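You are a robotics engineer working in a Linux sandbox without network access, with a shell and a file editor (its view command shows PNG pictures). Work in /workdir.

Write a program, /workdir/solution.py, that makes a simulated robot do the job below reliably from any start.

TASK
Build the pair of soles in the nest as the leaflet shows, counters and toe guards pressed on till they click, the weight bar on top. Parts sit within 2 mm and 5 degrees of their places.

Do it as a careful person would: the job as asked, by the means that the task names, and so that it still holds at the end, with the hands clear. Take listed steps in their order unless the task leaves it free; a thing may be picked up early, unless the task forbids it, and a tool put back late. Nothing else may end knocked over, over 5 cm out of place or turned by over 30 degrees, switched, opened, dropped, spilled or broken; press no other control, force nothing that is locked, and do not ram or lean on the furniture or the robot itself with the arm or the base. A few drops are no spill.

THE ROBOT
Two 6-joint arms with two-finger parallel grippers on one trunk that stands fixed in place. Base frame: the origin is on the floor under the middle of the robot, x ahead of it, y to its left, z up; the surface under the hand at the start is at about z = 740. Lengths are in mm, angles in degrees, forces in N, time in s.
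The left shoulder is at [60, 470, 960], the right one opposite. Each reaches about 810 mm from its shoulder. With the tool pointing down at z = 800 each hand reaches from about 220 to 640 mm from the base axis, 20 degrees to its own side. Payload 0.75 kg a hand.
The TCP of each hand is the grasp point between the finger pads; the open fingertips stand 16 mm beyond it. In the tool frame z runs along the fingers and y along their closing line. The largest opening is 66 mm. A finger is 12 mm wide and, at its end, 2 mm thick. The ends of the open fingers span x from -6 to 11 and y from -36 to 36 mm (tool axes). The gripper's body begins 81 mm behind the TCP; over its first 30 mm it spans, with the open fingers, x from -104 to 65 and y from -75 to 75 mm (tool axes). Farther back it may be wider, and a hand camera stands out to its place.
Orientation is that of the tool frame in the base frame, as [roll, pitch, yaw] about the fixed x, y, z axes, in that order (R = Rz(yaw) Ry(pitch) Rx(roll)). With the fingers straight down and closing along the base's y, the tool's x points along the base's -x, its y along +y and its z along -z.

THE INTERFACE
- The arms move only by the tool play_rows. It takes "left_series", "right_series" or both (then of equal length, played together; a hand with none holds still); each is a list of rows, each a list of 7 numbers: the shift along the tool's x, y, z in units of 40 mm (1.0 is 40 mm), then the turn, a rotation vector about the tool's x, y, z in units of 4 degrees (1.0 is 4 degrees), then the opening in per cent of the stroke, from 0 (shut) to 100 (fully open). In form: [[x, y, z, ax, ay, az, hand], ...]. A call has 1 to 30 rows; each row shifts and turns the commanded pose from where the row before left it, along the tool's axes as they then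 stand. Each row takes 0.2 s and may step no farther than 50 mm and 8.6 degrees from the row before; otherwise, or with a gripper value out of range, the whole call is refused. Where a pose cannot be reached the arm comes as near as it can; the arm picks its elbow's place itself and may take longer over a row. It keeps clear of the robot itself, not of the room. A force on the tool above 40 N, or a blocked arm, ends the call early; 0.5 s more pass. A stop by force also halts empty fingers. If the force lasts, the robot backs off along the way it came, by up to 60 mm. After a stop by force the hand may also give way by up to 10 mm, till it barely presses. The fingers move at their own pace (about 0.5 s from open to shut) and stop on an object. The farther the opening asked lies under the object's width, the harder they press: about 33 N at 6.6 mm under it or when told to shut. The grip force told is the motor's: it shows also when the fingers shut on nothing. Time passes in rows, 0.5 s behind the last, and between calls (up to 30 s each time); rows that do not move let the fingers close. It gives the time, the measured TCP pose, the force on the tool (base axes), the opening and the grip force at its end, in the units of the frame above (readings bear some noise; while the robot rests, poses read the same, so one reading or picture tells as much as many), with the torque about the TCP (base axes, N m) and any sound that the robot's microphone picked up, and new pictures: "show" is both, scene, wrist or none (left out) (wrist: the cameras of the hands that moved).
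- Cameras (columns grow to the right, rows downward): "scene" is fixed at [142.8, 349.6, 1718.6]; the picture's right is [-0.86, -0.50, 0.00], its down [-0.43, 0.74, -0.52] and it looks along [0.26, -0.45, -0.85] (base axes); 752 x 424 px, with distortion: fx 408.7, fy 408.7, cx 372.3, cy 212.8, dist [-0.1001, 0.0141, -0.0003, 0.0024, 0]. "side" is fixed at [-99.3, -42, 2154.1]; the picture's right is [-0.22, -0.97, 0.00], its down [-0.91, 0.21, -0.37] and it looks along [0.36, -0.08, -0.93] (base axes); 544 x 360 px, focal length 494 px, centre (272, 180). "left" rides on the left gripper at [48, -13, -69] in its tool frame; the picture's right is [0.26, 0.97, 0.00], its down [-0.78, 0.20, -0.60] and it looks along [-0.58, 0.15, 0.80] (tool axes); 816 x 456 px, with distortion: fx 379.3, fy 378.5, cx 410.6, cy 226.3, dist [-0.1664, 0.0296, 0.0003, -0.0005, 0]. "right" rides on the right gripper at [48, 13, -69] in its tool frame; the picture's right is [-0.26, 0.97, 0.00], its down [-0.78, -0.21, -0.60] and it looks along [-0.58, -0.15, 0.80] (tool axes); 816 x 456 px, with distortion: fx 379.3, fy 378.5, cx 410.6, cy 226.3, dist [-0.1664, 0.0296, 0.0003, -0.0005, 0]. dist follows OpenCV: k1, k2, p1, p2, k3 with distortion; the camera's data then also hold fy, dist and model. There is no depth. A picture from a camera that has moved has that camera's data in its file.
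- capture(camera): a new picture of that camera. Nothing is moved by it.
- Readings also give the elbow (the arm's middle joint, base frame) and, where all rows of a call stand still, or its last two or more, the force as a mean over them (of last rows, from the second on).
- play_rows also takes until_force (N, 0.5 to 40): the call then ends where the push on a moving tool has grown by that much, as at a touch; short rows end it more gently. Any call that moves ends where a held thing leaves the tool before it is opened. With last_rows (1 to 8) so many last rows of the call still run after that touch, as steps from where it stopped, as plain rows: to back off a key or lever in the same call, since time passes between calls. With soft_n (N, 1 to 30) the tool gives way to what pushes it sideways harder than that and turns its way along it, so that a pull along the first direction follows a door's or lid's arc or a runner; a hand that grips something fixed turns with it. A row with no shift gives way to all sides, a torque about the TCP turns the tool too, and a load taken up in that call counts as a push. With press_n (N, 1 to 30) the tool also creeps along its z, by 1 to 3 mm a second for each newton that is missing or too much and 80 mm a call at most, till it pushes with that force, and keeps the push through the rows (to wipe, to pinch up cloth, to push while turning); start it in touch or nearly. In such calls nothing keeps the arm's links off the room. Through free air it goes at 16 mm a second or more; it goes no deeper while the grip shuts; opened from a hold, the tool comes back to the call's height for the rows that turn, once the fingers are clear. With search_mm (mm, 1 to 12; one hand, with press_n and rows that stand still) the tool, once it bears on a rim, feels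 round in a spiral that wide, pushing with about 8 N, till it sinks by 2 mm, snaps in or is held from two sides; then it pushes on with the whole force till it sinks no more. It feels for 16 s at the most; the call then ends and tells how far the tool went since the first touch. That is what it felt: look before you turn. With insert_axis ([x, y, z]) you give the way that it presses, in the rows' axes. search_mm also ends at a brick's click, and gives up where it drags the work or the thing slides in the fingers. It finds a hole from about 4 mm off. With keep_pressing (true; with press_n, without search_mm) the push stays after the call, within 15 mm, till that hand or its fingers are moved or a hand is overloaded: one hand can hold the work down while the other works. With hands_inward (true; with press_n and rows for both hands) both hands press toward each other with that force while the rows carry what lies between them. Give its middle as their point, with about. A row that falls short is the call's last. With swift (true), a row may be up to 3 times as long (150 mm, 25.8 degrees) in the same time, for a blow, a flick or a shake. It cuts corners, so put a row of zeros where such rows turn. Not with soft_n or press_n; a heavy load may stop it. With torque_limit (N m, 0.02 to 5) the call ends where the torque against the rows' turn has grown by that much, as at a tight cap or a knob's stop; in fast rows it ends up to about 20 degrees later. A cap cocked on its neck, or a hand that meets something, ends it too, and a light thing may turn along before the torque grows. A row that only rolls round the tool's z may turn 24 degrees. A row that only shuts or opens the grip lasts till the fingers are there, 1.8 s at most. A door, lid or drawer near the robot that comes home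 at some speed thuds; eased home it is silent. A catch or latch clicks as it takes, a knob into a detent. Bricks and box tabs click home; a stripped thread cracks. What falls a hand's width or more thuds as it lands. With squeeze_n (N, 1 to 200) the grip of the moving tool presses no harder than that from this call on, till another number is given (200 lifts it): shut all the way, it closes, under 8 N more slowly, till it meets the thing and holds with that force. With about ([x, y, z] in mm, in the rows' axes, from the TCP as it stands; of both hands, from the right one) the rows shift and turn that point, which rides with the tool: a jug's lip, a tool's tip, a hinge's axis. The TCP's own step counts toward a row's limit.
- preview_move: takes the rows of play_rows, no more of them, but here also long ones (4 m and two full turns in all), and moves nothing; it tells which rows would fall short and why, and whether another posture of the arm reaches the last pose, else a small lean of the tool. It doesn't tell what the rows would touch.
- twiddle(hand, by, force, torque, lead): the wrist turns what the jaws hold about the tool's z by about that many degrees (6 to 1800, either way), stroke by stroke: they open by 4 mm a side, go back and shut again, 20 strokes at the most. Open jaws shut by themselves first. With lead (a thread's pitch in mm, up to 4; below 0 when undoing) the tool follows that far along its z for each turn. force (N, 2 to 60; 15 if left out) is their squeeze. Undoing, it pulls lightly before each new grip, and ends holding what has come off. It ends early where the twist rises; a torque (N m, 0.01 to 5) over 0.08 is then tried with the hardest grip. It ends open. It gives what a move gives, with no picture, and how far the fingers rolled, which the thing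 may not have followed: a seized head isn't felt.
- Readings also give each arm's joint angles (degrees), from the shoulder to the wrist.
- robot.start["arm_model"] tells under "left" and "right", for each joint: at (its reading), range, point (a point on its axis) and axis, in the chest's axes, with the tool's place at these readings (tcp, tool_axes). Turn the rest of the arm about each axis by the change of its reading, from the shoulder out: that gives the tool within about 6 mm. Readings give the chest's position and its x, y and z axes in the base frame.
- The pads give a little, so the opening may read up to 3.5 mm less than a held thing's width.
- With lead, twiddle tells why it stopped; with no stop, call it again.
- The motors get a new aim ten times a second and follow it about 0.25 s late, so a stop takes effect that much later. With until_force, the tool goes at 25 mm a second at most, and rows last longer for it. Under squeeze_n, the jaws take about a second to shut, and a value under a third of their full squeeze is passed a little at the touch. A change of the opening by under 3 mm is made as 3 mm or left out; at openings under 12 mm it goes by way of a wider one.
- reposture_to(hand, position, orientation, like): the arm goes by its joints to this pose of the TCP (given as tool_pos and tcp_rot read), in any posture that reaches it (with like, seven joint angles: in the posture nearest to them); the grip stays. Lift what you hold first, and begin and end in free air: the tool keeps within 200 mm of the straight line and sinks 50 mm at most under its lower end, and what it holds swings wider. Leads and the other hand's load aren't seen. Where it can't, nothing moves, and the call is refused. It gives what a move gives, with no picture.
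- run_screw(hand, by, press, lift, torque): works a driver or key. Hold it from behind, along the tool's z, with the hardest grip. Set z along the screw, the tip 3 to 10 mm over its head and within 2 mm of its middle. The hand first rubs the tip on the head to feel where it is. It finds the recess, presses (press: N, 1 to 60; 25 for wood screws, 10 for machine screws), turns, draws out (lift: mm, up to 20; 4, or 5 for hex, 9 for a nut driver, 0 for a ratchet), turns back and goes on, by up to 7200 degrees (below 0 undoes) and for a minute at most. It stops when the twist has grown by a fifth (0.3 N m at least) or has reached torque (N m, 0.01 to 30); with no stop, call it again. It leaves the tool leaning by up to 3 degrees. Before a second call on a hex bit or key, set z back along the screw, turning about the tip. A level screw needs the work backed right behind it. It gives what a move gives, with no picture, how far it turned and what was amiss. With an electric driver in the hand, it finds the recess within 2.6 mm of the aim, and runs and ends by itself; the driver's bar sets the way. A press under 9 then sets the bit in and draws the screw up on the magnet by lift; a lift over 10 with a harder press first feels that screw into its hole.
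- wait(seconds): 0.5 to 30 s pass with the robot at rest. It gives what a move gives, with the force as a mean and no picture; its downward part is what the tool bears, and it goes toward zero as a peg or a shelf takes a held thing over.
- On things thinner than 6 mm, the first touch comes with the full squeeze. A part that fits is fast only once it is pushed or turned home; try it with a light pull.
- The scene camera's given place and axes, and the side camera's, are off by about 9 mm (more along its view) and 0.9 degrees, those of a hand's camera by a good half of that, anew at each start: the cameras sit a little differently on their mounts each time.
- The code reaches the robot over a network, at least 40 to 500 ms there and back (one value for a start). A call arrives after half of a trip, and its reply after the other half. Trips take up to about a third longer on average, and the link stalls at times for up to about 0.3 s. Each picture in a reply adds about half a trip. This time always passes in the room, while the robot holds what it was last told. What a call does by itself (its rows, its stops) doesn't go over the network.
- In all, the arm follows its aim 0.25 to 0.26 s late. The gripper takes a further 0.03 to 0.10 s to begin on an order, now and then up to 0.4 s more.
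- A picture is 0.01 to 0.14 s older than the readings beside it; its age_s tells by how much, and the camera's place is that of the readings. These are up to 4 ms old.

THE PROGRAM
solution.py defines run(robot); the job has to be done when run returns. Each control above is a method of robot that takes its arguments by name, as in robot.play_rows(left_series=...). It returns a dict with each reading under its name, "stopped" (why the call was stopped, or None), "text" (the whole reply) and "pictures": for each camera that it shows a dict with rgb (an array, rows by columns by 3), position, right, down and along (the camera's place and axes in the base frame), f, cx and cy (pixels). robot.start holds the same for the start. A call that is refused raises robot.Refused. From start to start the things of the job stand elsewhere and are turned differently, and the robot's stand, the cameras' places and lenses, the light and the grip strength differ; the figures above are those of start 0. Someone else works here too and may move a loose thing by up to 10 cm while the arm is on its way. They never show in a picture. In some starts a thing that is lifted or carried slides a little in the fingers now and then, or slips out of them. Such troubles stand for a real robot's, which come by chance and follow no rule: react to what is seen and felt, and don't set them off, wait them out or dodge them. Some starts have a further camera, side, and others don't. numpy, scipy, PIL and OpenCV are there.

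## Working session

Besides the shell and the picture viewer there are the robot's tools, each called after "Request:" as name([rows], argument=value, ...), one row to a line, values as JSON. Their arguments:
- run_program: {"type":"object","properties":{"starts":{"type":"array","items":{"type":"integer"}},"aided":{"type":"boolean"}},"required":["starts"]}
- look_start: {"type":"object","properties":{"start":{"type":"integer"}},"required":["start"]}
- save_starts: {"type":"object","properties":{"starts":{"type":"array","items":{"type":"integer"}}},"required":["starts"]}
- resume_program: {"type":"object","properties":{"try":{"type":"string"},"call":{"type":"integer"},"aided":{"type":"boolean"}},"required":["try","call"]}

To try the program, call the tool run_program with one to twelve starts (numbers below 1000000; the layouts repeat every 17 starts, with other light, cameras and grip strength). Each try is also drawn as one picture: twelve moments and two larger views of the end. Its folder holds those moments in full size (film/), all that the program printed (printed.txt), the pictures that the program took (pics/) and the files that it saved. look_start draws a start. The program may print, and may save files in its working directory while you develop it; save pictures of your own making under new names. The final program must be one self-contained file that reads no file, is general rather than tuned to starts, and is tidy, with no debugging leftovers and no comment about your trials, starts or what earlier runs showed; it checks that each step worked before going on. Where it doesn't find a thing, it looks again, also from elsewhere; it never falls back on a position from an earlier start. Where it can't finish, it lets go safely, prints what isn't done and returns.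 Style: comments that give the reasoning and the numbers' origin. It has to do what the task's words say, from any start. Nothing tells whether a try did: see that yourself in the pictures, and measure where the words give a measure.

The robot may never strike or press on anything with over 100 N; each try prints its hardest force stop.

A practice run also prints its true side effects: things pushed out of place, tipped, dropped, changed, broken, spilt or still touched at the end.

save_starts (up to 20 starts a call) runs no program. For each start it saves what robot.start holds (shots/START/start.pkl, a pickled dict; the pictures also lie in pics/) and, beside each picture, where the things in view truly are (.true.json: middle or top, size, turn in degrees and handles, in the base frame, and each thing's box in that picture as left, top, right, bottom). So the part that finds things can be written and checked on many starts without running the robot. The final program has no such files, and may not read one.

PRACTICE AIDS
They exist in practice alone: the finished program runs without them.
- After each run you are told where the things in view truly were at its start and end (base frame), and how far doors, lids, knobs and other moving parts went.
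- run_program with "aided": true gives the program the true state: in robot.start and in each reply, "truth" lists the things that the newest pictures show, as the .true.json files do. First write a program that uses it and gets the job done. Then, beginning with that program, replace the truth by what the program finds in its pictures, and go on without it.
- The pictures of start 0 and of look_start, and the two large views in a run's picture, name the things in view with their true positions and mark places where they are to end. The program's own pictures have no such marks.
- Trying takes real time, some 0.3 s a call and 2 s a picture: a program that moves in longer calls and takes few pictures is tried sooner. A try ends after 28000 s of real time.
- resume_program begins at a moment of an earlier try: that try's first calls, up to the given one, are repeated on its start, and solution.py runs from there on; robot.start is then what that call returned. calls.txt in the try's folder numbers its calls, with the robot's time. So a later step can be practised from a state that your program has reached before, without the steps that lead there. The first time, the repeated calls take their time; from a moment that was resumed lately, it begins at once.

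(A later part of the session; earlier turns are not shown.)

Request:
run_program(starts=[18,22,23,24,25,28,30,32,33,34])

```text
start 18: the program ran to its end; ended at 1434 s after 692 calls; force stops 0; side effects: none; picture: runs/031_start18/film.png
truly, at the start (base frame, mm): left outsole middle [294.0, 102.0, 745.0], turned -85.0 degrees; left midsole middle [289.0, 203.0, 747.0], turned -89.0 degrees; heel cushion middle [285.0, 405.0, 744.0], turned 44.0 degrees; ball pad middle [405.0, 412.0, 744.0], turned 168.0 degrees; side pad middle [564.0, 300.0, 744.0], turned 109.0 degrees; shank middle [680.0, 179.0, 742.0], turned 97.0 degrees; left insole middle [307.0, 301.0, 752.0], turned -92.0 degrees; right outsole middle [341.0, -307.0, 745.0], turned -96.0 degrees; right midsole middle [283.0, -419.0, 747.0], turned -92.0 degrees; heel cushion middle [524.0, -215.0, 744.0], turned 38.0 degrees; ball pad middle [614.0, -384.0, 744.0], turned 32.0 degrees; side pad middle [438.0, -426.0, 744.0], turned -95.0 degrees; shank middle [504.0, -482.0, 744.0], turned -14.0 degrees; right insole middle [280.0, -525.0, 752.0], turned -89.0 degrees; weight bar middle [467.0, -85.0, 746.0], turned -90.0 degrees; left heel counter middle [499.0, 370.0, 757.0], turned 121.0 degrees
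truly, at the end (base frame, mm): left outsole middle [320.0, -54.0, 753.0], turned -90.0 degrees; left midsole middle [320.0, -54.0, 759.0], turned -90.0 degrees; heel cushion middle [252.0, -53.0, 762.0], turned 77.0 degrees; ball pad middle [371.0, -69.0, 762.0], turned -90.0 degrees; shank middle [307.0, -50.0, 764.0], turned 90.0 degrees; left insole middle [321.0, -52.0, 768.0], turned -90.0 degrees; right outsole middle [321.0, -155.0, 753.0], turned -90.0 degrees; right midsole middle [321.0, -155.0, 759.0], turned -90.0 degrees; heel cushion middle [253.0, -155.0, 762.0], turned 37.0 degrees; ball pad middle [372.0, -139.0, 762.0], turned 88.0 degrees; shank middle [308.0, -159.0, 764.0], turned -90.0 degrees; right insole middle [322.0, -154.0, 768.0], turned -90.0 degrees; weight bar middle [320.0, -104.0, 776.0], turned -90.0 degrees; left heel counter middle [251.0, -54.0, 775.0], turned -91.0 degrees; left toe guard middle [401.0, -54.0, 769.0], turned -94.0 degrees; right heel counter middle [252.0, -155.0, 775.0], turned -88.0 degrees
END None [] sim 1434

start 22: the program ran to its end; ended at 1143 s after 524 calls; force stops 0; side effects: none; picture: runs/031_start22/film.png
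truly, at the start (base frame, mm): left outsole middle [326.0, 109.0, 745.0], turned -94.0 degrees; left midsole middle [308.0, 215.0, 747.0], turned -89.0 degrees; heel cushion middle [504.0, 153.0, 744.0], turned -175.0 degrees; ball pad middle [652.0, 151.0, 744.0], turned 55.0 degrees; side pad middle [554.0, 178.0, 744.0], turned -125.0 degrees; shank middle [559.0, 405.0, 742.0], turned 171.0 degrees; left insole middle [368.0, 345.0, 752.0], turned -76.0 degrees; right outsole middle [299.0, -326.0, 745.0], turned -85.0 degrees; right midsole middle [291.0, -436.0, 747.0], turned -92.0 degrees; heel cushion middle [490.0, -398.0, 744.0], turned 14.0 degrees; ball pad middle [622.0, -486.0, 744.0], turned 57.0 degrees; side pad middle [442.0, -489.0, 744.0], turned 168.0 degrees; shank middle [545.0, -498.0, 742.0], turned 178.0 degrees; right insole middle [294.0, -523.0, 752.0], turned -90.0 degrees; weight bar middle [470.0, -105.0, 746.0], turned -90.0 degrees; left heel counter middle [530.0, 81.0, 757.0], turned 1.0 degrees
truly, at the end (base frame, mm): left outsole middle [320.0, -55.0, 753.0], turned -90.0 degrees; left midsole middle [320.0, -55.0, 759.0], turned -90.0 degrees; ball pad middle [370.0, -71.0, 762.0], turned -90.0 degrees; left insole middle [320.0, -55.0, 768.0], turned -91.0 degrees; right outsole middle [320.0, -155.0, 753.0], turned -89.0 degrees; right midsole middle [320.0, -155.0, 759.0], turned -89.0 degrees; heel cushion middle [252.0, -156.0, 762.0], turned 14.0 degrees; ball pad middle [370.0, -138.0, 762.0], turned 91.0 degrees; side pad middle [361.0, -170.0, 762.0], turned 167.0 degrees; shank middle [307.0, -159.0, 764.0], turned 91.0 degrees; right insole middle [319.0, -155.0, 768.0], turned -89.0 degrees; weight bar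 middle [320.0, -104.0, 776.0], turned -90.0 degrees; left heel counter middle [251.0, -54.0, 775.0], turned -91.0 degrees; left toe guard middle [401.0, -55.0, 769.0], turned -94.0 degrees; right heel counter middle [251.0, -156.0, 775.0], turned -89.0 degrees; right toe guard middle [401.0, -154.0, 769.0], turned -89.0 degrees
END None [] sim 1143

start 23: the program ran to its end; ended at 1167 s after 513 calls; force stops 0; side effects: none; picture: runs/031_start23/film.png
truly, at the start (base frame, mm): left outsole middle [287.0, 205.0, 745.0], turned -85.0 degrees; left midsole middle [272.0, 322.0, 747.0], turned -91.0 degrees; heel cushion middle [609.0, 251.0, 744.0], turned -177.0 degrees; ball pad middle [457.0, 335.0, 744.0], turned 133.0 degrees; side pad middle [676.0, 324.0, 744.0], turned -150.0 degrees; shank middle [512.0, 523.0, 742.0], turned 149.0 degrees; left insole middle [308.0, 442.0, 752.0], turned -101.0 degrees; right outsole middle [313.0, -217.0, 745.0], turned -91.0 degrees; right midsole middle [288.0, -313.0, 747.0], turned -87.0 degrees; heel cushion middle [498.0, -185.0, 744.0], turned 151.0 degrees; ball pad middle [426.0, -336.0, 744.0], turned -119.0 degrees; shank middle [411.0, -46.0, 753.0], turned 126.0 degrees; right insole middle [328.0, -417.0, 752.0], turned -96.0 degrees; weight bar middle [470.0, -5.0, 746.0], turned -90.0 degrees; left heel counter middle [507.0, 203.0, 757.0], turned 140.0 degrees; left toe guard middle [522.0, 99.0, 750.0], turned -88.0 degrees
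truly, at the end (base frame, mm): left outsole middle [320.0, 45.0, 753.0], turned -91.0 degrees; left midsole middle [320.0, 45.0, 759.0], turned -91.0 degrees; heel cushion middle [252.0, 45.0, 762.0], turned 94.0 degrees; ball pad middle [370.0, 29.0, 762.0], turned 89.0 degrees; side pad middle [361.0, 61.0, 762.0], turned -149.0 degrees; left insole middle [320.0, 45.0, 768.0], turned -91.0 degrees; right outsole middle [321.0, -56.0, 753.0], turned -89.0 degrees; right midsole middle [321.0, -56.0, 759.0], turned -89.0 degrees; heel cushion middle [254.0, -56.0, 762.0], turned 152.0 degrees; ball pad middle [371.0, -40.0, 762.0], turned -90.0 degrees; side pad middle [363.0, -71.0, 762.0], turned 113.0 degrees; shank middle [308.0, -60.0, 764.0], turned 91.0 degrees; right insole middle [320.0, -56.0, 768.0], turned -90.0 degrees; weight bar middle [320.0, -5.0, 776.0], turned -90.0 degrees; left heel counter middle [251.0, 46.0, 775.0], turned -91.0 degrees; left toe guard middle [401.0, 45.0, 769.0], turned -92.0 degrees
END None [] sim 1167

start 24: the program ran to its end; ended at 2545 s after 811 calls; force stops 0; side effects: none; picture: runs/031_start24/film.png
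truly, at the start (base frame, mm): left outsole middle [370.0, 170.0, 745.0], turned -92.0 degrees; left midsole middle [343.0, 265.0, 747.0], turned -90.0 degrees; heel cushion middle [526.0, 444.0, 744.0], turned -168.0 degrees; ball pad middle [582.0, 76.0, 744.0], turned 92.0 degrees; side pad middle [244.0, 459.0, 744.0], turned -6.0 degrees; shank middle [488.0, 337.0, 742.0], turned -51.0 degrees; left insole middle [333.0, 352.0, 752.0], turned -88.0 degrees; right outsole middle [322.0, -267.0, 745.0], turned -88.0 degrees; right midsole middle [416.0, -385.0, 747.0], turned -91.0 degrees; heel cushion middle [606.0, -473.0, 744.0], turned 21.0 degrees; ball pad middle [542.0, -499.0, 744.0], turned 108.0 degrees; side pad middle [576.0, -326.0, 744.0], turned -128.0 degrees; shank middle [291.0, -276.0, 746.0], turned -111.0 degrees; right insole middle [343.0, -473.0, 752.0], turned -90.0 degrees; weight bar middle [520.0, -55.0, 746.0], turned -90.0 degrees; left heel counter middle [562.0, 203.0, 757.0], turned 168.0 degrees
truly, at the end (base frame, mm): left outsole middle [370.0, -4.0, 753.0], turned -90.0 degrees; left midsole middle [369.0, -4.0, 759.0], turned -90.0 degrees; heel cushion middle [300.0, -5.0, 762.0], turned -168.0 degrees; ball pad middle [419.0, -20.0, 762.0], turned 89.0 degrees; side pad middle [410.0, 13.0, 762.0], turned -155.0 degrees; shank middle [356.0, 0.0, 764.0], turned -90.0 degrees; left insole middle [333.0, 352.0, 752.0], turned -88.0 degrees; right outsole middle [371.0, -106.0, 753.0], turned -89.0 degrees; right midsole middle [371.0, -106.0, 759.0], turned -89.0 degrees; heel cushion middle [303.0, -106.0, 762.0], turned 22.0 degrees; ball pad middle [422.0, -89.0, 762.0], turned 91.0 degrees; side pad middle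 [413.0, -121.0, 762.0], turned -127.0 degrees; shank middle [357.0, -110.0, 764.0], turned -89.0 degrees; right insole middle [343.0, -473.0, 752.0], turned -90.0 degrees; weight bar middle [520.0, -55.0, 746.0], turned -90.0 degrees; left heel counter middle [558.0, 204.0, 757.0], turned 166.0 degrees
END it is not where it was ['left toe guard', 'right toe guard', 'left heel counter', 'right heel counter', 'left insole', 'right insole', 'weight bar'] sim 2545

start 25: the program ran to its end; ended at 1276 s after 576 calls; force stops 0; side effects: none; picture: runs/031_start25/film.png
truly, at the start (base frame, mm): left outsole middle [322.0, 162.0, 745.0], turned -85.0 degrees; left midsole middle [273.0, 275.0, 747.0], turned -88.0 degrees; heel cushion middle [539.0, 152.0, 744.0], turned -48.0 degrees; ball pad middle [426.0, 456.0, 744.0], turned 22.0 degrees; side pad middle [665.0, 281.0, 744.0], turned -5.0 degrees; shank middle [358.0, 63.0, 754.0], turned -173.0 degrees; left insole middle [293.0, 363.0, 752.0], turned -90.0 degrees; right outsole middle [307.0, -285.0, 745.0], turned -89.0 degrees; right midsole middle [277.0, -384.0, 747.0], turned -88.0 degrees; heel cushion middle [670.0, -319.0, 744.0], turned -7.0 degrees; ball pad middle [564.0, -306.0, 744.0], turned 62.0 degrees; side pad middle [517.0, -255.0, 744.0], turned -101.0 degrees; shank middle [434.0, -483.0, 742.0], turned 159.0 degrees; right insole middle [293.0, -473.0, 752.0], turned -89.0 degrees; weight bar middle [476.0, -37.0, 746.0], turned -83.0 degrees; left heel counter middle [580.0, 247.0, 757.0], turned 140.0 degrees
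truly, at the end (base frame, mm): left outsole middle [320.0, -5.0, 753.0], turned -91.0 degrees; left midsole middle [319.0, -4.0, 759.0], turned -91.0 degrees; ball pad middle [369.0, -20.0, 762.0], turned 90.0 degrees; shank middle [305.0, 0.0, 764.0], turned -90.0 degrees; left insole middle [319.0, -4.0, 768.0], turned -91.0 degrees; right outsole middle [320.0, -105.0, 753.0], turned -90.0 degrees; right midsole middle [320.0, -104.0, 759.0], turned -90.0 degrees; heel cushion middle [252.0, -104.0, 762.0], turned 142.0 degrees; ball pad middle [371.0, -87.0, 762.0], turned 90.0 degrees; side pad middle [361.0, -119.0, 762.0], turned -101.0 degrees; shank middle [307.0, -108.0, 764.0], turned 90.0 degrees; right insole middle [320.0, -104.0, 768.0], turned -90.0 degrees; weight bar middle [320.0, -56.0, 776.0], turned -90.0 degrees; left heel counter middle [250.0, -4.0, 775.0], turned -91.0 degrees; left toe guard middle [401.0, -5.0, 769.0], turned -90.0 degrees; right heel counter middle [251.0, -105.0, 775.0], turned -88.0 degrees
END None [] sim 1276

start 28: the program ran to its end; ended at 1873 s after 780 calls; force stops 0; side effects: none; picture: runs/031_start28/film.png
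truly, at the start (base frame, mm): left outsole middle [295.0, 163.0, 745.0], turned -84.0 degrees; left midsole middle [277.0, 270.0, 747.0], turned -89.0 degrees; heel cushion middle [659.0, 229.0, 744.0], turned -93.0 degrees; ball pad middle [441.0, 214.0, 744.0], turned 122.0 degrees; side pad middle [550.0, 421.0, 744.0], turned -135.0 degrees; shank middle [636.0, 282.0, 742.0], turned -127.0 degrees; left insole middle [287.0, 365.0, 752.0], turned -91.0 degrees; right outsole middle [277.0, -262.0, 745.0], turned -96.0 degrees; right midsole middle [270.0, -380.0, 747.0], turned -90.0 degrees; heel cushion middle [576.0, -464.0, 744.0], turned -143.0 degrees; ball pad middle [660.0, -330.0, 744.0], turned -77.0 degrees; side pad middle [553.0, -352.0, 744.0], turned 150.0 degrees; shank middle [440.0, -202.0, 742.0], turned -99.0 degrees; right insole middle [311.0, -470.0, 752.0], turned -88.0 degrees; weight bar middle [470.0, -55.0, 746.0], turned -90.0 degrees; left heel counter middle [514.0, 197.0, 757.0], turned -82.0 degrees
truly, at the end (base frame, mm): left outsole middle [320.0, -5.0, 753.0], turned -90.0 degrees; left midsole middle [320.0, -6.0, 759.0], turned -90.0 degrees; heel cushion middle [252.0, -7.0, 762.0], turned -151.0 degrees; ball pad middle [370.0, -22.0, 762.0], turned 91.0 degrees; side pad middle [362.0, 10.0, 762.0], turned -134.0 degrees; shank middle [307.0, -3.0, 764.0], turned -90.0 degrees; left insole middle [321.0, -6.0, 768.0], turned -90.0 degrees; right outsole middle [320.0, -106.0, 753.0], turned -90.0 degrees; right midsole middle [320.0, -106.0, 759.0], turned -89.0 degrees; heel cushion middle [251.0, -106.0, 762.0], turned -143.0 degrees; ball pad middle [370.0, -90.0, 762.0], turned -89.0 degrees; side pad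 middle [361.0, -122.0, 762.0], turned 152.0 degrees; shank middle [306.0, -110.0, 764.0], turned -89.0 degrees; right insole middle [319.0, -106.0, 768.0], turned -89.0 degrees; weight bar middle [320.0, -54.0, 776.0], turned -90.0 degrees; left heel counter middle [251.0, -5.0, 775.0], turned -92.0 degrees
END None ['left insole'] sim 1872

start 30: the program ran to its end; ended at 1122 s after 510 calls; force stops 0; side effects: none; picture: runs/031_start30/film.png
truly, at the start (base frame, mm): left outsole middle [312.0, 206.0, 745.0], turned -91.0 degrees; left midsole middle [274.0, 304.0, 747.0], turned -93.0 degrees; heel cushion middle [568.0, 429.0, 744.0], turned 113.0 degrees; ball pad middle [633.0, 297.0, 744.0], turned 149.0 degrees; side pad middle [519.0, 183.0, 744.0], turned -62.0 degrees; shank middle [523.0, 279.0, 742.0], turned -120.0 degrees; left insole middle [262.0, 440.0, 752.0], turned -92.0 degrees; right outsole middle [268.0, -211.0, 745.0], turned -89.0 degrees; right midsole middle [281.0, -313.0, 747.0], turned -85.0 degrees; heel cushion middle [593.0, -257.0, 744.0], turned -174.0 degrees; ball pad middle [439.0, -313.0, 744.0], turned 43.0 degrees; side pad middle [563.0, -442.0, 744.0], turned -55.0 degrees; shank middle [579.0, -318.0, 742.0], turned 62.0 degrees; right insole middle [288.0, -414.0, 752.0], turned -91.0 degrees; weight bar middle [470.0, -5.0, 746.0], turned -90.0 degrees; left heel counter middle [430.0, 373.0, 757.0], turned 169.0 degrees
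truly, at the end (base frame, mm): left outsole middle [320.0, 45.0, 753.0], turned -90.0 degrees; left midsole middle [320.0, 45.0, 759.0], turned -90.0 degrees; heel cushion middle [252.0, 44.0, 762.0], turned 114.0 degrees; ball pad middle [371.0, 29.0, 762.0], turned 89.0 degrees; shank middle [306.0, 49.0, 764.0], turned -90.0 degrees; left insole middle [320.0, 44.0, 768.0], turned -90.0 degrees; right outsole middle [321.0, -56.0, 753.0], turned -89.0 degrees; right midsole middle [321.0, -56.0, 759.0], turned -89.0 degrees; heel cushion middle [254.0, -57.0, 762.0], turned -114.0 degrees; ball pad middle [372.0, -39.0, 762.0], turned 91.0 degrees; side pad middle [364.0, -71.0, 762.0], turned -54.0 degrees; shank middle [308.0, -60.0, 764.0], turned 91.0 degrees; right insole middle [322.0, -55.0, 768.0], turned -90.0 degrees; weight bar middle [320.0, -5.0, 776.0], turned -90.0 degrees; left heel counter middle [251.0, 45.0, 775.0], turned -90.0 degrees; left toe guard middle [401.0, 45.0, 769.0], turned -91.0 degrees
END None ['left insole'] sim 1122

start 32: the program ran to its end; ended at 1338 s after 604 calls; force stops 0; side effects: none; picture: runs/031_start32/film.png
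truly, at the start (base frame, mm): left outsole middle [360.0, 116.0, 745.0], turned -94.0 degrees; left midsole middle [293.0, 215.0, 747.0], turned -90.0 degrees; heel cushion middle [480.0, 339.0, 744.0], turned -153.0 degrees; ball pad middle [551.0, 341.0, 744.0], turned 47.0 degrees; side pad middle [609.0, 214.0, 744.0], turned -52.0 degrees; shank middle [442.0, 74.0, 750.0], turned -149.0 degrees; left insole middle [285.0, 328.0, 752.0], turned -82.0 degrees; right outsole middle [298.0, -316.0, 745.0], turned -102.0 degrees; right midsole middle [299.0, -428.0, 747.0], turned -88.0 degrees; heel cushion middle [593.0, -364.0, 744.0], turned -48.0 degrees; ball pad middle [586.0, -519.0, 744.0], turned 43.0 degrees; side pad middle [621.0, -462.0, 744.0], turned -105.0 degrees; shank middle [409.0, -191.0, 754.0], turned 66.0 degrees; right insole middle [276.0, -518.0, 752.0], turned -90.0 degrees; weight bar middle [470.0, -105.0, 746.0], turned -90.0 degrees; left heel counter middle [533.0, 167.0, 757.0], turned -172.0 degrees
truly, at the end (base frame, mm): left outsole middle [320.0, -55.0, 753.0], turned -89.0 degrees; left midsole middle [320.0, -55.0, 759.0], turned -90.0 degrees; ball pad middle [371.0, -70.0, 762.0], turned 90.0 degrees; shank middle [307.0, -51.0, 764.0], turned 90.0 degrees; left insole middle [320.0, -56.0, 768.0], turned -90.0 degrees; right outsole middle [320.0, -155.0, 753.0], turned -89.0 degrees; right midsole middle [319.0, -155.0, 759.0], turned -89.0 degrees; ball pad middle [370.0, -138.0, 762.0], turned 91.0 degrees; side pad middle [361.0, -170.0, 762.0], turned -107.0 degrees; shank middle [305.0, -158.0, 764.0], turned 91.0 degrees; right insole middle [319.0, -155.0, 768.0], turned -90.0 degrees; weight bar middle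 [320.0, -104.0, 776.0], turned -90.0 degrees; left heel counter middle [251.0, -55.0, 775.0], turned -90.0 degrees; left toe guard middle [401.0, -54.0, 769.0], turned -87.0 degrees; right heel counter middle [250.0, -156.0, 775.0], turned -89.0 degrees; right toe guard middle [401.0, -155.0, 769.0], turned -90.0 degrees
END None [] sim 1338

start 33: the program ran to its end; ended at 1125 s after 551 calls; force stops 0; side effects: none; picture: runs/031_start33/film.png
truly, at the start (base frame, mm): left outsole middle [374.0, 259.0, 745.0], turned -85.0 degrees; left midsole middle [338.0, 358.0, 747.0], turned -89.0 degrees; heel cushion middle [585.0, 540.0, 744.0], turned 62.0 degrees; ball pad middle [528.0, 263.0, 744.0], turned 144.0 degrees; side pad middle [573.0, 313.0, 744.0], turned 68.0 degrees; shank middle [462.0, 187.0, 742.0], turned -90.0 degrees; left insole middle [394.0, 448.0, 752.0], turned -89.0 degrees; right outsole middle [363.0, -157.0, 745.0], turned -83.0 degrees; right midsole middle [385.0, -278.0, 747.0], turned -85.0 degrees; heel cushion middle [553.0, -392.0, 744.0], turned 158.0 degrees; ball pad middle [619.0, -265.0, 744.0], turned 63.0 degrees; side pad middle [648.0, -323.0, 744.0], turned -171.0 degrees; shank middle [651.0, -253.0, 742.0], turned -17.0 degrees; right insole middle [324.0, -375.0, 752.0], turned -91.0 degrees; weight bar middle [520.0, 45.0, 746.0], turned -90.0 degrees; left heel counter middle [660.0, 304.0, 757.0], turned -141.0 degrees
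truly, at the end (base frame, mm): left outsole middle [370.0, 96.0, 753.0], turned -90.0 degrees; left midsole middle [369.0, 96.0, 759.0], turned -90.0 degrees; heel cushion middle [301.0, 96.0, 762.0], turned 62.0 degrees; ball pad middle [420.0, 81.0, 762.0], turned 90.0 degrees; side pad middle [410.0, 112.0, 762.0], turned 67.0 degrees; shank middle [356.0, 100.0, 764.0], turned -90.0 degrees; left insole middle [369.0, 95.0, 768.0], turned -91.0 degrees; right outsole middle [370.0, -5.0, 753.0], turned -90.0 degrees; right midsole middle [370.0, -4.0, 759.0], turned -90.0 degrees; heel cushion middle [301.0, -4.0, 762.0], turned 156.0 degrees; ball pad middle [420.0, 12.0, 762.0], turned 89.0 degrees; side pad middle [411.0, -20.0, 762.0], turned -173.0 degrees; shank middle [356.0, -8.0, 764.0], turned -90.0 degrees; right insole middle [369.0, -4.0, 768.0], turned -90.0 degrees; weight bar middle [370.0, 45.0, 776.0], turned -90.0 degrees; left heel counter middle [300.0, 95.0, 775.0], turned -90.0 degrees
END None [] sim 1125

start 34: the program ran to its end; ended at 1507 s after 613 calls; force stops 0; side effects: none; picture: runs/031_start34/film.png
truly, at the start (base frame, mm): left outsole middle [332.0, 20.0, 745.0], turned -86.0 degrees; left midsole middle [360.0, 123.0, 747.0], turned -88.0 degrees; heel cushion middle [560.0, 45.0, 744.0], turned -98.0 degrees; ball pad middle [313.0, 287.0, 744.0], turned -50.0 degrees; side pad middle [523.0, 235.0, 744.0], turned -115.0 degrees; shank middle [449.0, -81.0, 754.0], turned -1.0 degrees; left insole middle [343.0, 213.0, 752.0], turned -90.0 degrees; right outsole middle [354.0, -416.0, 745.0], turned -93.0 degrees; right midsole middle [322.0, -526.0, 747.0], turned -87.0 degrees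; heel cushion middle [527.0, -377.0, 744.0], turned -45.0 degrees; ball pad middle [467.0, -517.0, 744.0], turned -107.0 degrees; side pad middle [568.0, -501.0, 744.0], turned -72.0 degrees; shank middle [465.0, -517.0, 750.0], turned 91.0 degrees; right insole middle [343.0, -623.0, 752.0], turned -90.0 degrees; weight bar middle [520.0, -205.0, 746.0], turned -90.0 degrees; left heel counter middle [639.0, 33.0, 757.0], turned 40.0 degrees
truly, at the end (base frame, mm): left outsole middle [371.0, -154.0, 753.0], turned -90.0 degrees; left midsole middle [371.0, -154.0, 759.0], turned -90.0 degrees; heel cushion middle [302.0, -154.0, 762.0], turned -132.0 degrees; ball pad middle [422.0, -170.0, 762.0], turned -89.0 degrees; side pad middle [412.0, -139.0, 762.0], turned -114.0 degrees; shank middle [357.0, -150.0, 764.0], turned -89.0 degrees; left insole middle [370.0, -155.0, 768.0], turned -90.0 degrees; right outsole middle [370.0, -255.0, 753.0], turned -89.0 degrees; right midsole middle [370.0, -256.0, 759.0], turned -90.0 degrees; side pad middle [412.0, -272.0, 762.0], turned -73.0 degrees; shank middle [357.0, -260.0, 764.0], turned 90.0 degrees; right insole middle [369.0, -256.0, 768.0], turned -89.0 degrees; weight bar middle [370.0, -206.0, 776.0], turned -90.0 degrees; left heel counter middle [302.0, -154.0, 775.0], turned -90.0 degrees; left toe guard middle [452.0, -154.0, 769.0], turned -91.0 degrees; right heel counter middle [301.0, -256.0, 775.0], turned -90.0 degrees
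END None ['left insole'] sim 1507
```

```bash
cd /workdir; for r in runs/031_*; do echo == $r; grep -E "SETBACK|hunt|tamp|RESULT.*False|doubt|## stopped|carry" $r/out.txt | sed -E 's/ +/ /g' | cut -c1-120 | head -24; done
```

```text
== runs/031_start18
 128 342 SETBACK the hand does not settle
 181 444 carry shank [679.9 181.94 739.8 ] left [320. 60. 740.] 0.0
 207 498 SETBACK the fingers did not find it
 212 515 hunt shank 3 [324.29 65.06 739.71]
 212 515 SETBACK it is not where it was
 522 1134 SETBACK the arm fell short
 572 1224 RESULT insole left False
 620 1295 RESULT insole left False
== runs/031_start22
 259 631 carry ball pad [654.81 147.96 739.86] left [260. 60. 740.] 45.0
== runs/031_start23
 34 132 carry shank [418.07 -44.32 750.59] right [ 440. -280. 740.] 45.0
 100 305 doubt (34, 154)
 342 825 hunt right toe guard 3 [533.64 -0.97 740.05]
 342 825 SETBACK it is not where it was
== runs/031_start24
 54 203 carry shank [ 295.22 -279.9 743.9 ] right [ 300. -340. 740.] 135.0
 89 287 RESULT outsole right False
 120 355 hunt left midsole 3 [322.78 179.07 739.95]
 120 355 SETBACK it is not where it was
 269 670 RESULT side pad left False
 275 689 tamp side pad left [1.36 4.07] [417.47 2. 786.25]
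 ## stopped stopped in row 7 (left hand): the held thing left the tool; the commanded pose is now the measured one
 354 866 SETBACK stopped in row 7 (left hand): the held thing left the tool; the commanded pose is now the measured one
 358 878 hunt left toe guard 3 False
 361 889 hunt left toe guard 3 False
 373 926 hunt left toe guard 12 [656.05 215.37 753.82]
 373 926 carry left toe guard [656.05 215.37 753.82] left [260. 120. 740.] -90.0
 377 954 hunt left toe guard 3 False
 380 964 hunt left toe guard 3 False
 392 1002 hunt left toe guard 12 [655.88 215.91 753.15]
 392 1002 SETBACK it is not where it was
 392 1002 carry left toe guard [655.88 215.91 753.15] left [260. 120. 740.] -45.0
 396 1027 hunt left toe guard 3 False
 399 1038 hunt left toe guard 3 False
 411 1075 hunt left toe guard 12 [647.87 213.91 759.02]
 411 1075 SETBACK it is not where it was
 411 1075 carry left toe guard [647.87 213.91 759.02] left [260. 120. 740.] -45.0
 416 1108 hunt left toe guard 3 False
 419 1118 hunt left toe guard 3 False
== runs/031_start25
 34 130 carry shank [355.02 60.64 751.86] left [400. 260. 740.] 90.0
 164 414 RESULT midsole right False
 166 420 tamp right midsole right [1.08 4.85] [ 223.96 -113.55 786.76]
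 201 500 hunt shank 3 [ 456.26 -421. 738.94]
 201 500 SETBACK it is not where it was
 ## stopped stopped in row 3 (left hand): the held thing left the tool; the commanded pose is now the measured one
 487 1100 SETBACK stopped in row 3 (left hand): the held thing left the tool; the commanded pose is now the measured one
 491 1110 hunt left insole 3 [288.41 359.44 750.01]
== runs/031_start28
 65 228 RESULT outsole left False
 296 756 carry ball pad [ 665.91 -328.14 739.91] right [520. -20. 740.] 45.0
 326 828 carry left toe guard [539.43 36.83 740.03] left [260. 120. 740.] -45.0
 413 1018 SETBACK the arm fell short
 471 1153 SETBACK the hand does not settle
 494 1208 SETBACK the hand does not settle
 517 1263 SETBACK the hand does not settle
 540 1318 SETBACK the hand does not settle
 563 1373 SETBACK the hand does not settle
 586 1428 SETBACK the hand does not settle
 609 1482 SETBACK the hand does not settle
 632 1537 SETBACK the hand does not settle
 654 1587 SETBACK the hand does not settle
 677 1641 SETBACK the hand does not settle
 700 1697 SETBACK the hand does not settle
 701 1699 SETBACK the arm fell short
== runs/031_start30
 78 246 doubt (71, 132)
 429 971 doubt (0, 61)
== runs/031_start32
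 34 129 carry shank [ 409.37 -188.03 751.6 ] right [ 420. -280. 740.] 135.0
 49 190 carry shank [442.15 77.77 747.73] left [400. 280. 740.] 90.0
 169 440 RESULT midsole right False
 171 446 tamp right midsole right [1.09 5.1 ] [ 229.29 -161.59 786.99]
 ## stopped stopped in row 15 (left hand): the held thing left the tool; the commanded pose is now the measured one
 322 770 SETBACK stopped in row 15 (left hand): the held thing left the tool; the commanded pose is now the measured one
 326 781 hunt ball pad 3 [483.27 92.37 740.04]
 365 868 carry left toe guard [532.14 -7.73 740.01] left [240. 80. 740.] 0.0
 506 1148 SETBACK the arm fell short
 508 1152 SETBACK the arm fell short
== runs/031_start33
 95 275 RESULT midsole left False
 96 282 tamp left midsole left [1.53 4.8 ] [281.25 110.57 786.52]
== runs/031_start34
 32 131 carry shank [450.23 -80.24 751.85] right [ 480. -380. 740.] 90.0
 91 292 RESULT outsole right False
 116 343 carry left midsole [361.64 124.5 740.04] left [320. 0. 740.] 0.0
 178 499 hunt shank 3 [ 427.51 -411.14 740.07]
 178 499 SETBACK it is not where it was
 194 536 doubt (24, 44)
 200 551 SETBACK the hand bears on something
 249 648 SETBACK the fingers did not find it
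 300 775 carry side pad [523.79 236.31 739.9 ] left [240. 0. 740.] 0.0
 350 902 carry ball pad [314.2 287.61 739.88] left [240. 0. 740.] 0.0
 383 988 hunt ball pad 3 [ 470.05 -514.72 739.94]
 383 988 SETBACK no arm can take the ball pad
 458 1143 carry left heel counter [641.99 34.19 740.11] left [260. 0. 740.] 45.0
 521 1295 carry left insole [345.42 214.9 749.59] left [320. 0. 740.] 0.0
```

```bash
cd /workdir; for r in runs/031_*; do echo == $r; awk '/toe guard (left|right) \[/{p=1} /insole (left|right) \[/{p=0} p' $r/out.txt | grep -E "cost|press.*True|press 7|  down|after" | sed -E 's/ +/ /g; s/np.float64\((-?[0-9]+\.[0-9]{0,2})[0-9e-]*\)/\1/g; s/\[ /[/g; s/ \]/]/g' | cut -c1-100 | head -30; done
```

```text
== runs/031_start18
 381 882 toe guard left [525.29 -81.2 740.14] cost 4.75 right -28.0
 402 913 down [0.68 1.33] 1.9 [0.03 0.66 1. 0.3 0.43 0.06]
 407 918 press 3 26 [7.8 6.9 21.1] [415.99 -73.33 786.05] [1.61 0.36 -0.79] True
 412 930 after (177, 193) [2.96 0.51] [0.03 -0.18 0.06 0.84 -0.57 -4.2] [402.8 -54.17 757.97]
 412 930 toe guard right [498.01 -309.64 740.25] cost 0.02 right 0.0
 425 954 down [0.76 1.24] 4.6 [0.68 0.15 1.05 -0.18 0.23 0.11]
 433 964 press 1.5 22 [7.2 6.1 27.3] [422.43 -151.61 785.03] [-0.03 0.23 0.37] True
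 438 976 after (173, 190) [1.01 -0.03] [-0.36 0.19 -0.16 -0.05 0.33 1.02] [403.83 -152.69 757.82]
 438 976 heel counter left [499.3 372.07 740.13] cost 8.34 left 10.0
 475 1042 down [1.42 1.36] 0.3 [0.74 -1.03 1.3 -0.06 -0.07 0.27]
 481 1049 press 1.5 22 [2.6 -15.5 20.3] [241.26 -79.8 792.49] [-0.24 0.01 0.13] True
 487 1068 after (155, 172) [0.86 -0.08] [0.02 -0.52 -0.1 -0.05 0.01 -0.58] [252.58 -54.48 757.75]
 487 1068 heel counter right [621.95 -497.62 740.02] cost 5.6 right -10.0
 507 1105 down [1.03 1.9] 4.0 [0.17 0.91 1.52 0.46 -0.33 0.22]
 514 1114 press 0 18 [0.2 1.4 25.1] [237.08 -177.48 790.95] [1. -0.11 -0.08] True
 519 1125 after (138, 164) [1.61 -0.16] [-0.18 0.59 -0.33 0.28 0.15 1.46] [254.51 -155. 757.58]
== runs/031_start22
 313 750 toe guard left [528.94 -28.42 739.96] cost 7.68 right -28.0
 330 778 down [1.59 2.47] 0.7 [0.45 1.11 2.14 0.45 0.12 -0.68]
 339 789 press 3 26 [6. 6.6 25.8] [416.9 -74.26 786.76] [1.67 0.41 -1.27] True
 344 800 after (139, 162) [2.06 0.24] [0.23 0.25 -0.31 -0.37 1.35 -2.43] [402.75 -57.33 757.52]
 344 800 toe guard right [606.82 -417.08 740.17] cost 2.31 right 10.0
 370 848 down [0.91 1.36] 3.4 [0.52 0.54 1.28 -0.02 -0.23 0.39]
 378 858 press 1.5 22 [-4.1 -4.6 23.5] [413.29 -174.96 783.32] [-0.43 -0.22 0.15] True
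 383 870 after (147, 168) [0.34 0.5] [-0.11 0.27 -0.7 1.35 1.53 -0.07] [402.85 -155.89 757.32]
 383 870 heel counter left [533.72 77.93 740.09] cost 7.41 left -20.0
 400 904 down [1.19 1.95] 2.1 [0.92 -0.69 1.41 -0.73 -0.4 -0.09]
 407 912 press 0 18 [-1.8 5.1 17.2] [237.93 -32.02 793.06] [-0.88 0.06 0.53] True
 413 930 after (159, 176) [0.49 -0.22] [0.35 -0.26 -0.23 0. -0.01 -0.08] [253.14 -55.02 757.59]
 413 930 heel counter right [486.08 -309.1 740.15] cost 1.75 right 0.0
 428 960 down [1.32 2.32] 2.1 [0.51 0.9 2.02 0.1 -0.48 0.63]
 434 967 press 0 14 [2.7 2.6 21.] [239.22 -133. 792.25] [1.1 0.07 0.09] True
 439 978 after (158, 174) [0.63 0.29] [0.25 0.5 0.19 0.18 0.08 0.16] [252.96 -157.85 758.06]
== runs/031_start23
 310 754 toe guard left [528.47 100.5 740.06] cost 2.3 left -20.0
 324 784 down [0.29 1.85] 2.2 [0.12 -0.09 1.45 -0.55 0.22 0.21]
 331 793 press 0 18 [-0.2 0.7 20.4] [423.63 56.93 783.84] [0.88 0.04 -0.26] True
 336 804 after (158, 176) [1.08 0.61] [-0.09 -0.67 -0.2 0.26 2.06 -1.08] [408.48 46.81 757.72]
 336 804 toe guard right [542.8 -38.18 740.21] cost 6.37 right -35.0
 342 825 toe guard right [533.64 -0.97 740.05] cost 9.08 right 28.0
 356 860 down [1.11 0.27] 0.6 [-0.33 -0.07 0.03 0.25 -0.55 -1.16]
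 359 864 press 1.5 22 [11. 9. 18.9] [427. -46.73 785.21] [-0.32 -0.18 -0.46] True
 364 876 after (162, 187) [1.07 0.28] [-0.55 0.19 -0.17 0.26 1.24 0.83] [408.11 -52.65 757.82]
 364 876 heel counter left [514.07 206.27 740.] cost 1.7 left 0.0
 383 916 down [0.68 2.13] 0.2 [0.23 -0.28 1.93 0.31 -0.19 -0.62]
 387 920 press 1.5 22 [3.7 -11.5 21.] [246.24 21.49 790.53] [0.19 -0.1 0.01] True
 392 931 after (146, 176) [0.7 0.68] [-0.15 0.45 0.21 0.84 0.41 0.46] [258.01 47.17 758.04]
 392 931 heel counter right [573.45 -277.68 740.1] cost 1.97 right -10.0
 412 974 down [1.1 1.47] 3.4 [0.37 0.99 1.16 -0.08 -0.63 0.13]
 419 982 press 0 18 [-4.8 -9.3 18.4] [241.16 -32.91 793.73] [-1.11 -0.1 0.09] True
 424 993 after (123, 170) [0.55 0.34] [-0.08 0.25 -0.09 -0.65 -0.46 -0.54] [258.93 -55.96 757.88]
== runs/031_start24
 346 844 toe guard left [714.93 224. 740.15] cost 19.51 left -35.0
 373 926 toe guard left [656.05 215.37 753.82] cost 27.64 left 0.0
 392 1002 toe guard left [655.88 215.91 753.15] cost inf None None
 411 1075 toe guard left [647.87 213.91 759.02] cost 15.8 left -10.0
 483 1331 toe guard left [655.83 215.34 753.73] cost 27.66 left 0.0
 502 1407 toe guard left [656.07 216.02 753.32] cost 28.72 left 0.0
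 502 1407 toe guard left [656.07 216.02 753.32] cost 28.72 left 0.0
 521 1486 toe guard left [645.99 227.21 740.02] cost inf None None
 540 1556 toe guard left [646.58 226.83 740.04] cost inf None None
 585 1715 toe guard left [657.2 221.95 739.39] cost inf None None
 656 1966 toe guard left [650.71 213.62 759.21] cost 16.11 left -10.0
 675 2040 toe guard left [650.12 215.27 757.15] cost 25.79 left 0.0
 720 2207 toe guard left [632.26 214.32 761.71] cost 22.18 left 10.0
 791 2461 toe guard left [645.74 227.22 739.99] cost inf None None
== runs/031_start25
 341 821 toe guard left [545.31 12.78 740.05] cost 7.66 left -28.0
 364 866 down [0.4 2.15] 1.0 [0.01 0.22 1.87 -0.29 0.39 -0.34]
 371 874 press 0 18 [-4.3 7.4 18.] [411.7 2.8 787.78] [0.88 0.18 -0.48] True
 376 885 after (154, 170) [0.83 0.15] [0.43 -0.47 -0.04 0.29 0. 0.33] [396.63 -7.5 757.85]
 376 885 toe guard right [455.23 -247.9 740.17] cost 0.6 right 0.0
 396 927 down [0.9 2.13] -0.4 [0.22 0.62 1.82 0.55 -0.33 -0.5]
 404 937 press 1.5 22 [10.2 9.4 23.6] [414.57 -103.97 783.78] [0.44 0.05 0.13] True
 409 948 after (166, 186) [0.63 0.31] [0.17 -0.51 0.04 -0.31 0.22 -0.23] [396.25 -106.18 758.01]
 409 948 heel counter left [578.59 244.29 739.95] cost 2.85 left 0.0
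 431 993 down [0.34 1.55] 0.0 [0.15 0.08 1.42 -0.24 -0.02 -0.34]
 439 1003 press 1.5 22 [2.4 -9.8 25.7] [233.45 -30.29 792.56] [0.22 0.13 0.11] True
 444 1013 after (142, 178) [0.67 0.19] [0.34 -0.51 -0.09 0.33 0.41 0.11] [246.5 -5.48 757.77]
 444 1013 heel counter right [670.76 -444.5 740.1] cost 9.25 right 20.0
 465 1056 down [0.78 1.56] 1.3 [0.46 0.39 1.25 0.59 -0.06 0.33]
 472 1064 press 1.5 22 [-3.7 -4. 18.4] [234.76 -132.64 788.92] [0.23 -0.7 0.21] True
 477 1076 after (141, 173) [1.35 0.11] [0.23 -0.41 -0.09 -0.4 -0. 1.63] [246.34 -107.85 757.9]
== runs/031_start28
 326 828 toe guard left [539.43 36.83 740.03] cost inf None None
 337 860 toe guard left [260.09 119.18 740.] cost 1.46 left -20.0
 353 895 down [1.15 1.8] 2.6 [0.72 -0.89 1.63 -0.18 0.26 -0.02]
 359 903 press 0 18 [2.2 -1.5 22.3] [421.2 3.76 787.77] [0.63 0.01 -0.35] True
 364 915 after (140, 162) [1.04 0.89] [-0.29 0.96 0.33 0.69 0.37 0.11] [404.98 -4.95 758.29]
 364 915 toe guard right [530.92 -89.45 740.12] cost 5.41 right -10.0
 379 953 down [1.86 1.92] 0.1 [1.43 1.01 1.6 0.58 -0.24 -0.17]
 386 963 press 0 18 [-1.2 -2.4 17.1] [423.03 -103.99 785.86] [1.08 0.01 -0.18] True
 391 975 after (154, 168) [1.29 1.29] [-0.28 0.62 0.12 0.97 2.53 -0.97] [404.9 -102.87 758.15]
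 391 975 heel counter left [516.58 198.69 740.13] cost 1.53 left -10.0
 405 1006 down [1.94 0.96] 6.1 [-0.24 -1.81 0.82 -0.15 -0.13 -0.19]
 415 1026 after (160, 178) [1.15 0.39] [-0.31 0.4 0.17 0.4 0.18 -1.16] [255. -4.54 758.11]
 415 1026 heel counter right [445.66 -370.87 740.11] cost 1.55 right 0.0
 438 1077 down [0.6 1.28] 0.5 [0.23 0.35 1.09 0.13 -0.26 0.37]
 442 1082 press 1.5 22 [4.7 10.8 17.5] [236.66 -84.55 791.54] [0.48 0.06 0.12] True
 447 1095 after (125, 169) [0.64 0.14] [0.25 0.36 -0.11 -0.43 -0.16 0.4] [255.03 -106.28 757.95]
== runs/031_start30
 296 710 toe guard left [534.77 0.55 739.92] cost 9.26 right -35.0
 320 754 down [1.23 1.41] 2.2 [0.87 0.09 1.36 0.07 0.03 -0.53]
 327 762 press 0 18 [-1.5 0. 17.5] [417.16 35.88 787.73] [-0.6 0. 1.] True
 332 775 after (150, 163) [0.51 0.49] [0.14 -0.29 0.24 0.14 -0.74 -0.54] [399.85 46.59 758.09]
 332 775 toe guard right [536.91 -115.06 739.91] cost 9.19 right 0.0
 347 812 down [1.69 1.69] 2.3 [0.66 1.42 1.45 0.4 -0.06 0.38]
 353 820 press 0 14 [0.1 -0.2 17.4] [418.02 -50.66 783.5] [-0.98 -0.06 0.04] True
 358 831 after (163, 188) [0.33 0.48] [-0.09 -0.04 -0.23 -0.87 0.49 -0.36] [399.22 -52.47 757.71]
 358 831 heel counter left [428.07 374.64 739.94] cost 1.59 left 0.0
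 383 879 down [1.1 3.28] 0.6 [-0.12 -0.88 3.13 -0.29 0.03 0.41]
 388 885 press 0 18 [-2.6 4.7 18.5] [236.6 21.95 791.73] [-1. 0.08 0.1] True
 393 896 after (144, 178) [0.94 0.72] [-0.29 0.78 0.15 1.04 0.47 -0.19] [249.25 47.32 757.97]
 393 896 heel counter right [468.36 -228.45 739.97] cost 1.59 right 0.0
 407 928 down [1.27 1.16] 1.1 [-0.71 -0.64 0.85 0.45 0.35 0.58]
 415 938 press 1.5 22 [1. 8.7 28.5] [233.07 -33.38 791.04] [0.01 -0.16 -0.17] True
 420 950 after (130, 168) [0.62 0.14] [-0.45 -0.26 -0.25 -0.54 -0.51 0.19] [250.54 -55.58 757.67]
== runs/031_start32
 365 868 toe guard left [532.14 -7.73 740.01] cost inf None None
 385 915 toe guard left [240.37 80.01 740.] cost 1.0 right -20.0
 405 953 down [1.87 1.64] 1.3 [-0.12 1.47 1.62 0.02 0.05 1.13]
 412 962 press 0 18 [5.8 4.1 22.] [419.67 -51.56 785.35] [-0.93 0.21 0.34] True
 417 973 after (145, 171) [1.9 1.14] [-0.49 0.37 0.03 -0.91 2.47 2.16] [400.62 -50.25 757.82]
 417 973 toe guard right [540.23 -150.67 740.03] cost 3.47 right -20.0
 430 996 down [0.39 1.52] 3.1 [-0. -0.17 1.43 -0.06 0.16 0.41]
 437 1005 press 0 18 [-1.9 -1.5 19.] [415.23 -160.82 786.26] [-1.16 -0.28 0.07] True
 442 1016 after (153, 173) [0.23 0.46] [-0.14 0.14 -0.4 -0.48 1.78 -0.07] [399.87 -150.94 757.55]
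 442 1016 heel counter left [533.2 170.86 740.15] cost 4.43 left 10.0
 467 1066 down [0.34 1.56] -0.4 [0.06 0.33 1.38 0.09 -0.41 0.]
 473 1073 press 0 14 [-6.5 15.8 17.] [235.39 -76.09 791.88] [1.19 -0.02 0.12] True
 479 1092 after (155, 179) [0.44 -0.11] [0.29 -0.01 -0.16 0.1 0.04 0.29] [251.51 -51.81 757.67]
 479 1092 heel counter right [478.99 -336.39 740.12] cost 2.98 right 0.0
 493 1121 down [0.52 1.17] 5.2 [0.36 0.31 0.94 -0.35 -0.26 -0.08]
 496 1125 press 0 18 [1.8 1.2 18.6] [241.53 -125.41 791.74] [-0.99 -0.15 -0.1] True
 501 1136 after (131, 169) [0.84 0.65] [0.54 -0.35 0.18 -0.78 -0.35 -0.3] [250.42 -152.91 758.08]
== runs/031_start33
 305 698 toe guard left [578.39 163.95 739.85] cost 3.49 left -28.0
 332 742 down [1.77 1.52] 2.2 [1.52 -0.48 1.41 0.19 -0.24 -0.31]
 340 751 press 1.5 22 [6.1 -1.8 22.3] [462.04 107.66 786.59] [0. 0.36 0.07] True
 345 762 after (151, 178) [1.05 -0.09] [-0.02 -0.64 -0.55 0.16 1.14 0.81] [447.37 95.79 757.21]
 345 762 toe guard right [575.89 29.72 739.83] cost 9.16 left 28.0
 381 819 down [1.36 2.53] 0.7 [-0.4 0.32 2.33 -0.38 -0.16 -1.2]
 387 826 press 0 18 [3.2 -2.5 20.7] [461.4 16.39 782.08] [-0.73 0.12 -0.65] True
 392 837 after (158, 181) [1.95 0.35] [0.7 -0.94 -0.18 -0.08 -1.51 -1.77] [448.83 -4.14 757.65]
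 392 837 heel counter left [655.77 306.76 740.05] cost 3.78 left -28.0
 408 867 down [1.03 1.58] 0.4 [-0.25 -0.89 1.45 -0.15 -0.12 -0.16]
 414 874 press 0 14 [-0.4 -1.5 12.1] [268.61 101.25 792.82] [0.94 0.77 -0.14] True
 419 884 after (159, 175) [0.73 -0.08] [0.2 -0.51 -0.21 0.12 -0.28 -0.4] [296.67 96.89 757.62]
 419 884 heel counter right [551.26 -153.13 739.81] cost 2.34 right 0.0
 442 928 down [2.54 1.39] 1.4 [-0.97 2.06 0.76 0.79 -0.51 0.39]
 448 934 press 3 26 [-2.6 -1.9 21.8] [271.55 8.23 792.15] [-1.78 0.08 0.09] True
 453 945 after (159, 183) [0.89 -0.26] [0.3 0.16 -0.37 0.22 -0. 0.99] [297.68 -4.28 757.44]
== runs/031_start34
 401 1030 toe guard left [510.93 -11.4 740.11] cost 4.02 right -28.0
 420 1069 down [1.2 2.16] 2.4 [1.04 -0.24 1.96 0.32 -0.42 -0.23]
 427 1079 press 0 18 [1.9 2.1 18.4] [470.99 -155.33 787.36] [-0.88 0.32 0.63] True
 432 1092 after (137, 166) [0.62 0.25] [-0.05 0.29 -0.43 -0.82 0.72 -0.62] [453.53 -153.21 757.54]
 432 1092 toe guard right [571.86 -252.1 740.23] cost 2.46 right -20.0
 447 1122 down [0.35 0.87] 3.1 [0.01 -0.28 0.83 -0.05 0.04 0.17]
 453 1130 press 1.5 22 [10. 3.2 24.1] [469.6 -256.34 787.31] [0.3 -0.02 0.07] True
 458 1143 after (142, 178) [0.66 0.17] [-0.34 0.49 -0.24 -0.01 1.25 0.15] [451.89 -253.69 757.83]
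 458 1143 heel counter left [641.99 34.19 740.11] cost inf None None
 468 1171 heel counter left [259.81 -0.22 740.] cost 0.16 right 0.0
 483 1208 down [0.56 0.3] 4.5 [0.53 -0.13 0.21 -0.17 -0.03 0.03]
 486 1213 press 1.5 22 [-2.9 -3.1 14.5] [277.64 -165.77 792.44] [0.1 0.2 -0.3] True
 491 1226 after (154, 179) [0.32 -0.04] [0.22 -0.03 -0.2 -0.21 -0.12 -0.18] [303.55 -152.47 757.66]
 491 1226 heel counter right [745.77 -541.7 739.97] cost 16.4 right -35.0
 513 1276 down [0.91 1.76] 4.0 [0.12 0.6 1.07 0.96 -0.52 -0.56]
 516 1281 press 0 14 [0.8 -0.3 16.5] [291.75 -279.36 790.9] [-0.77 0.41 0.39] True
 521 1295 after (156, 173) [0.24 -0.01] [-0.02 0.09 -0.04 0.03 -0.03 -0.28] [302.41 -255.01 757.99]
```

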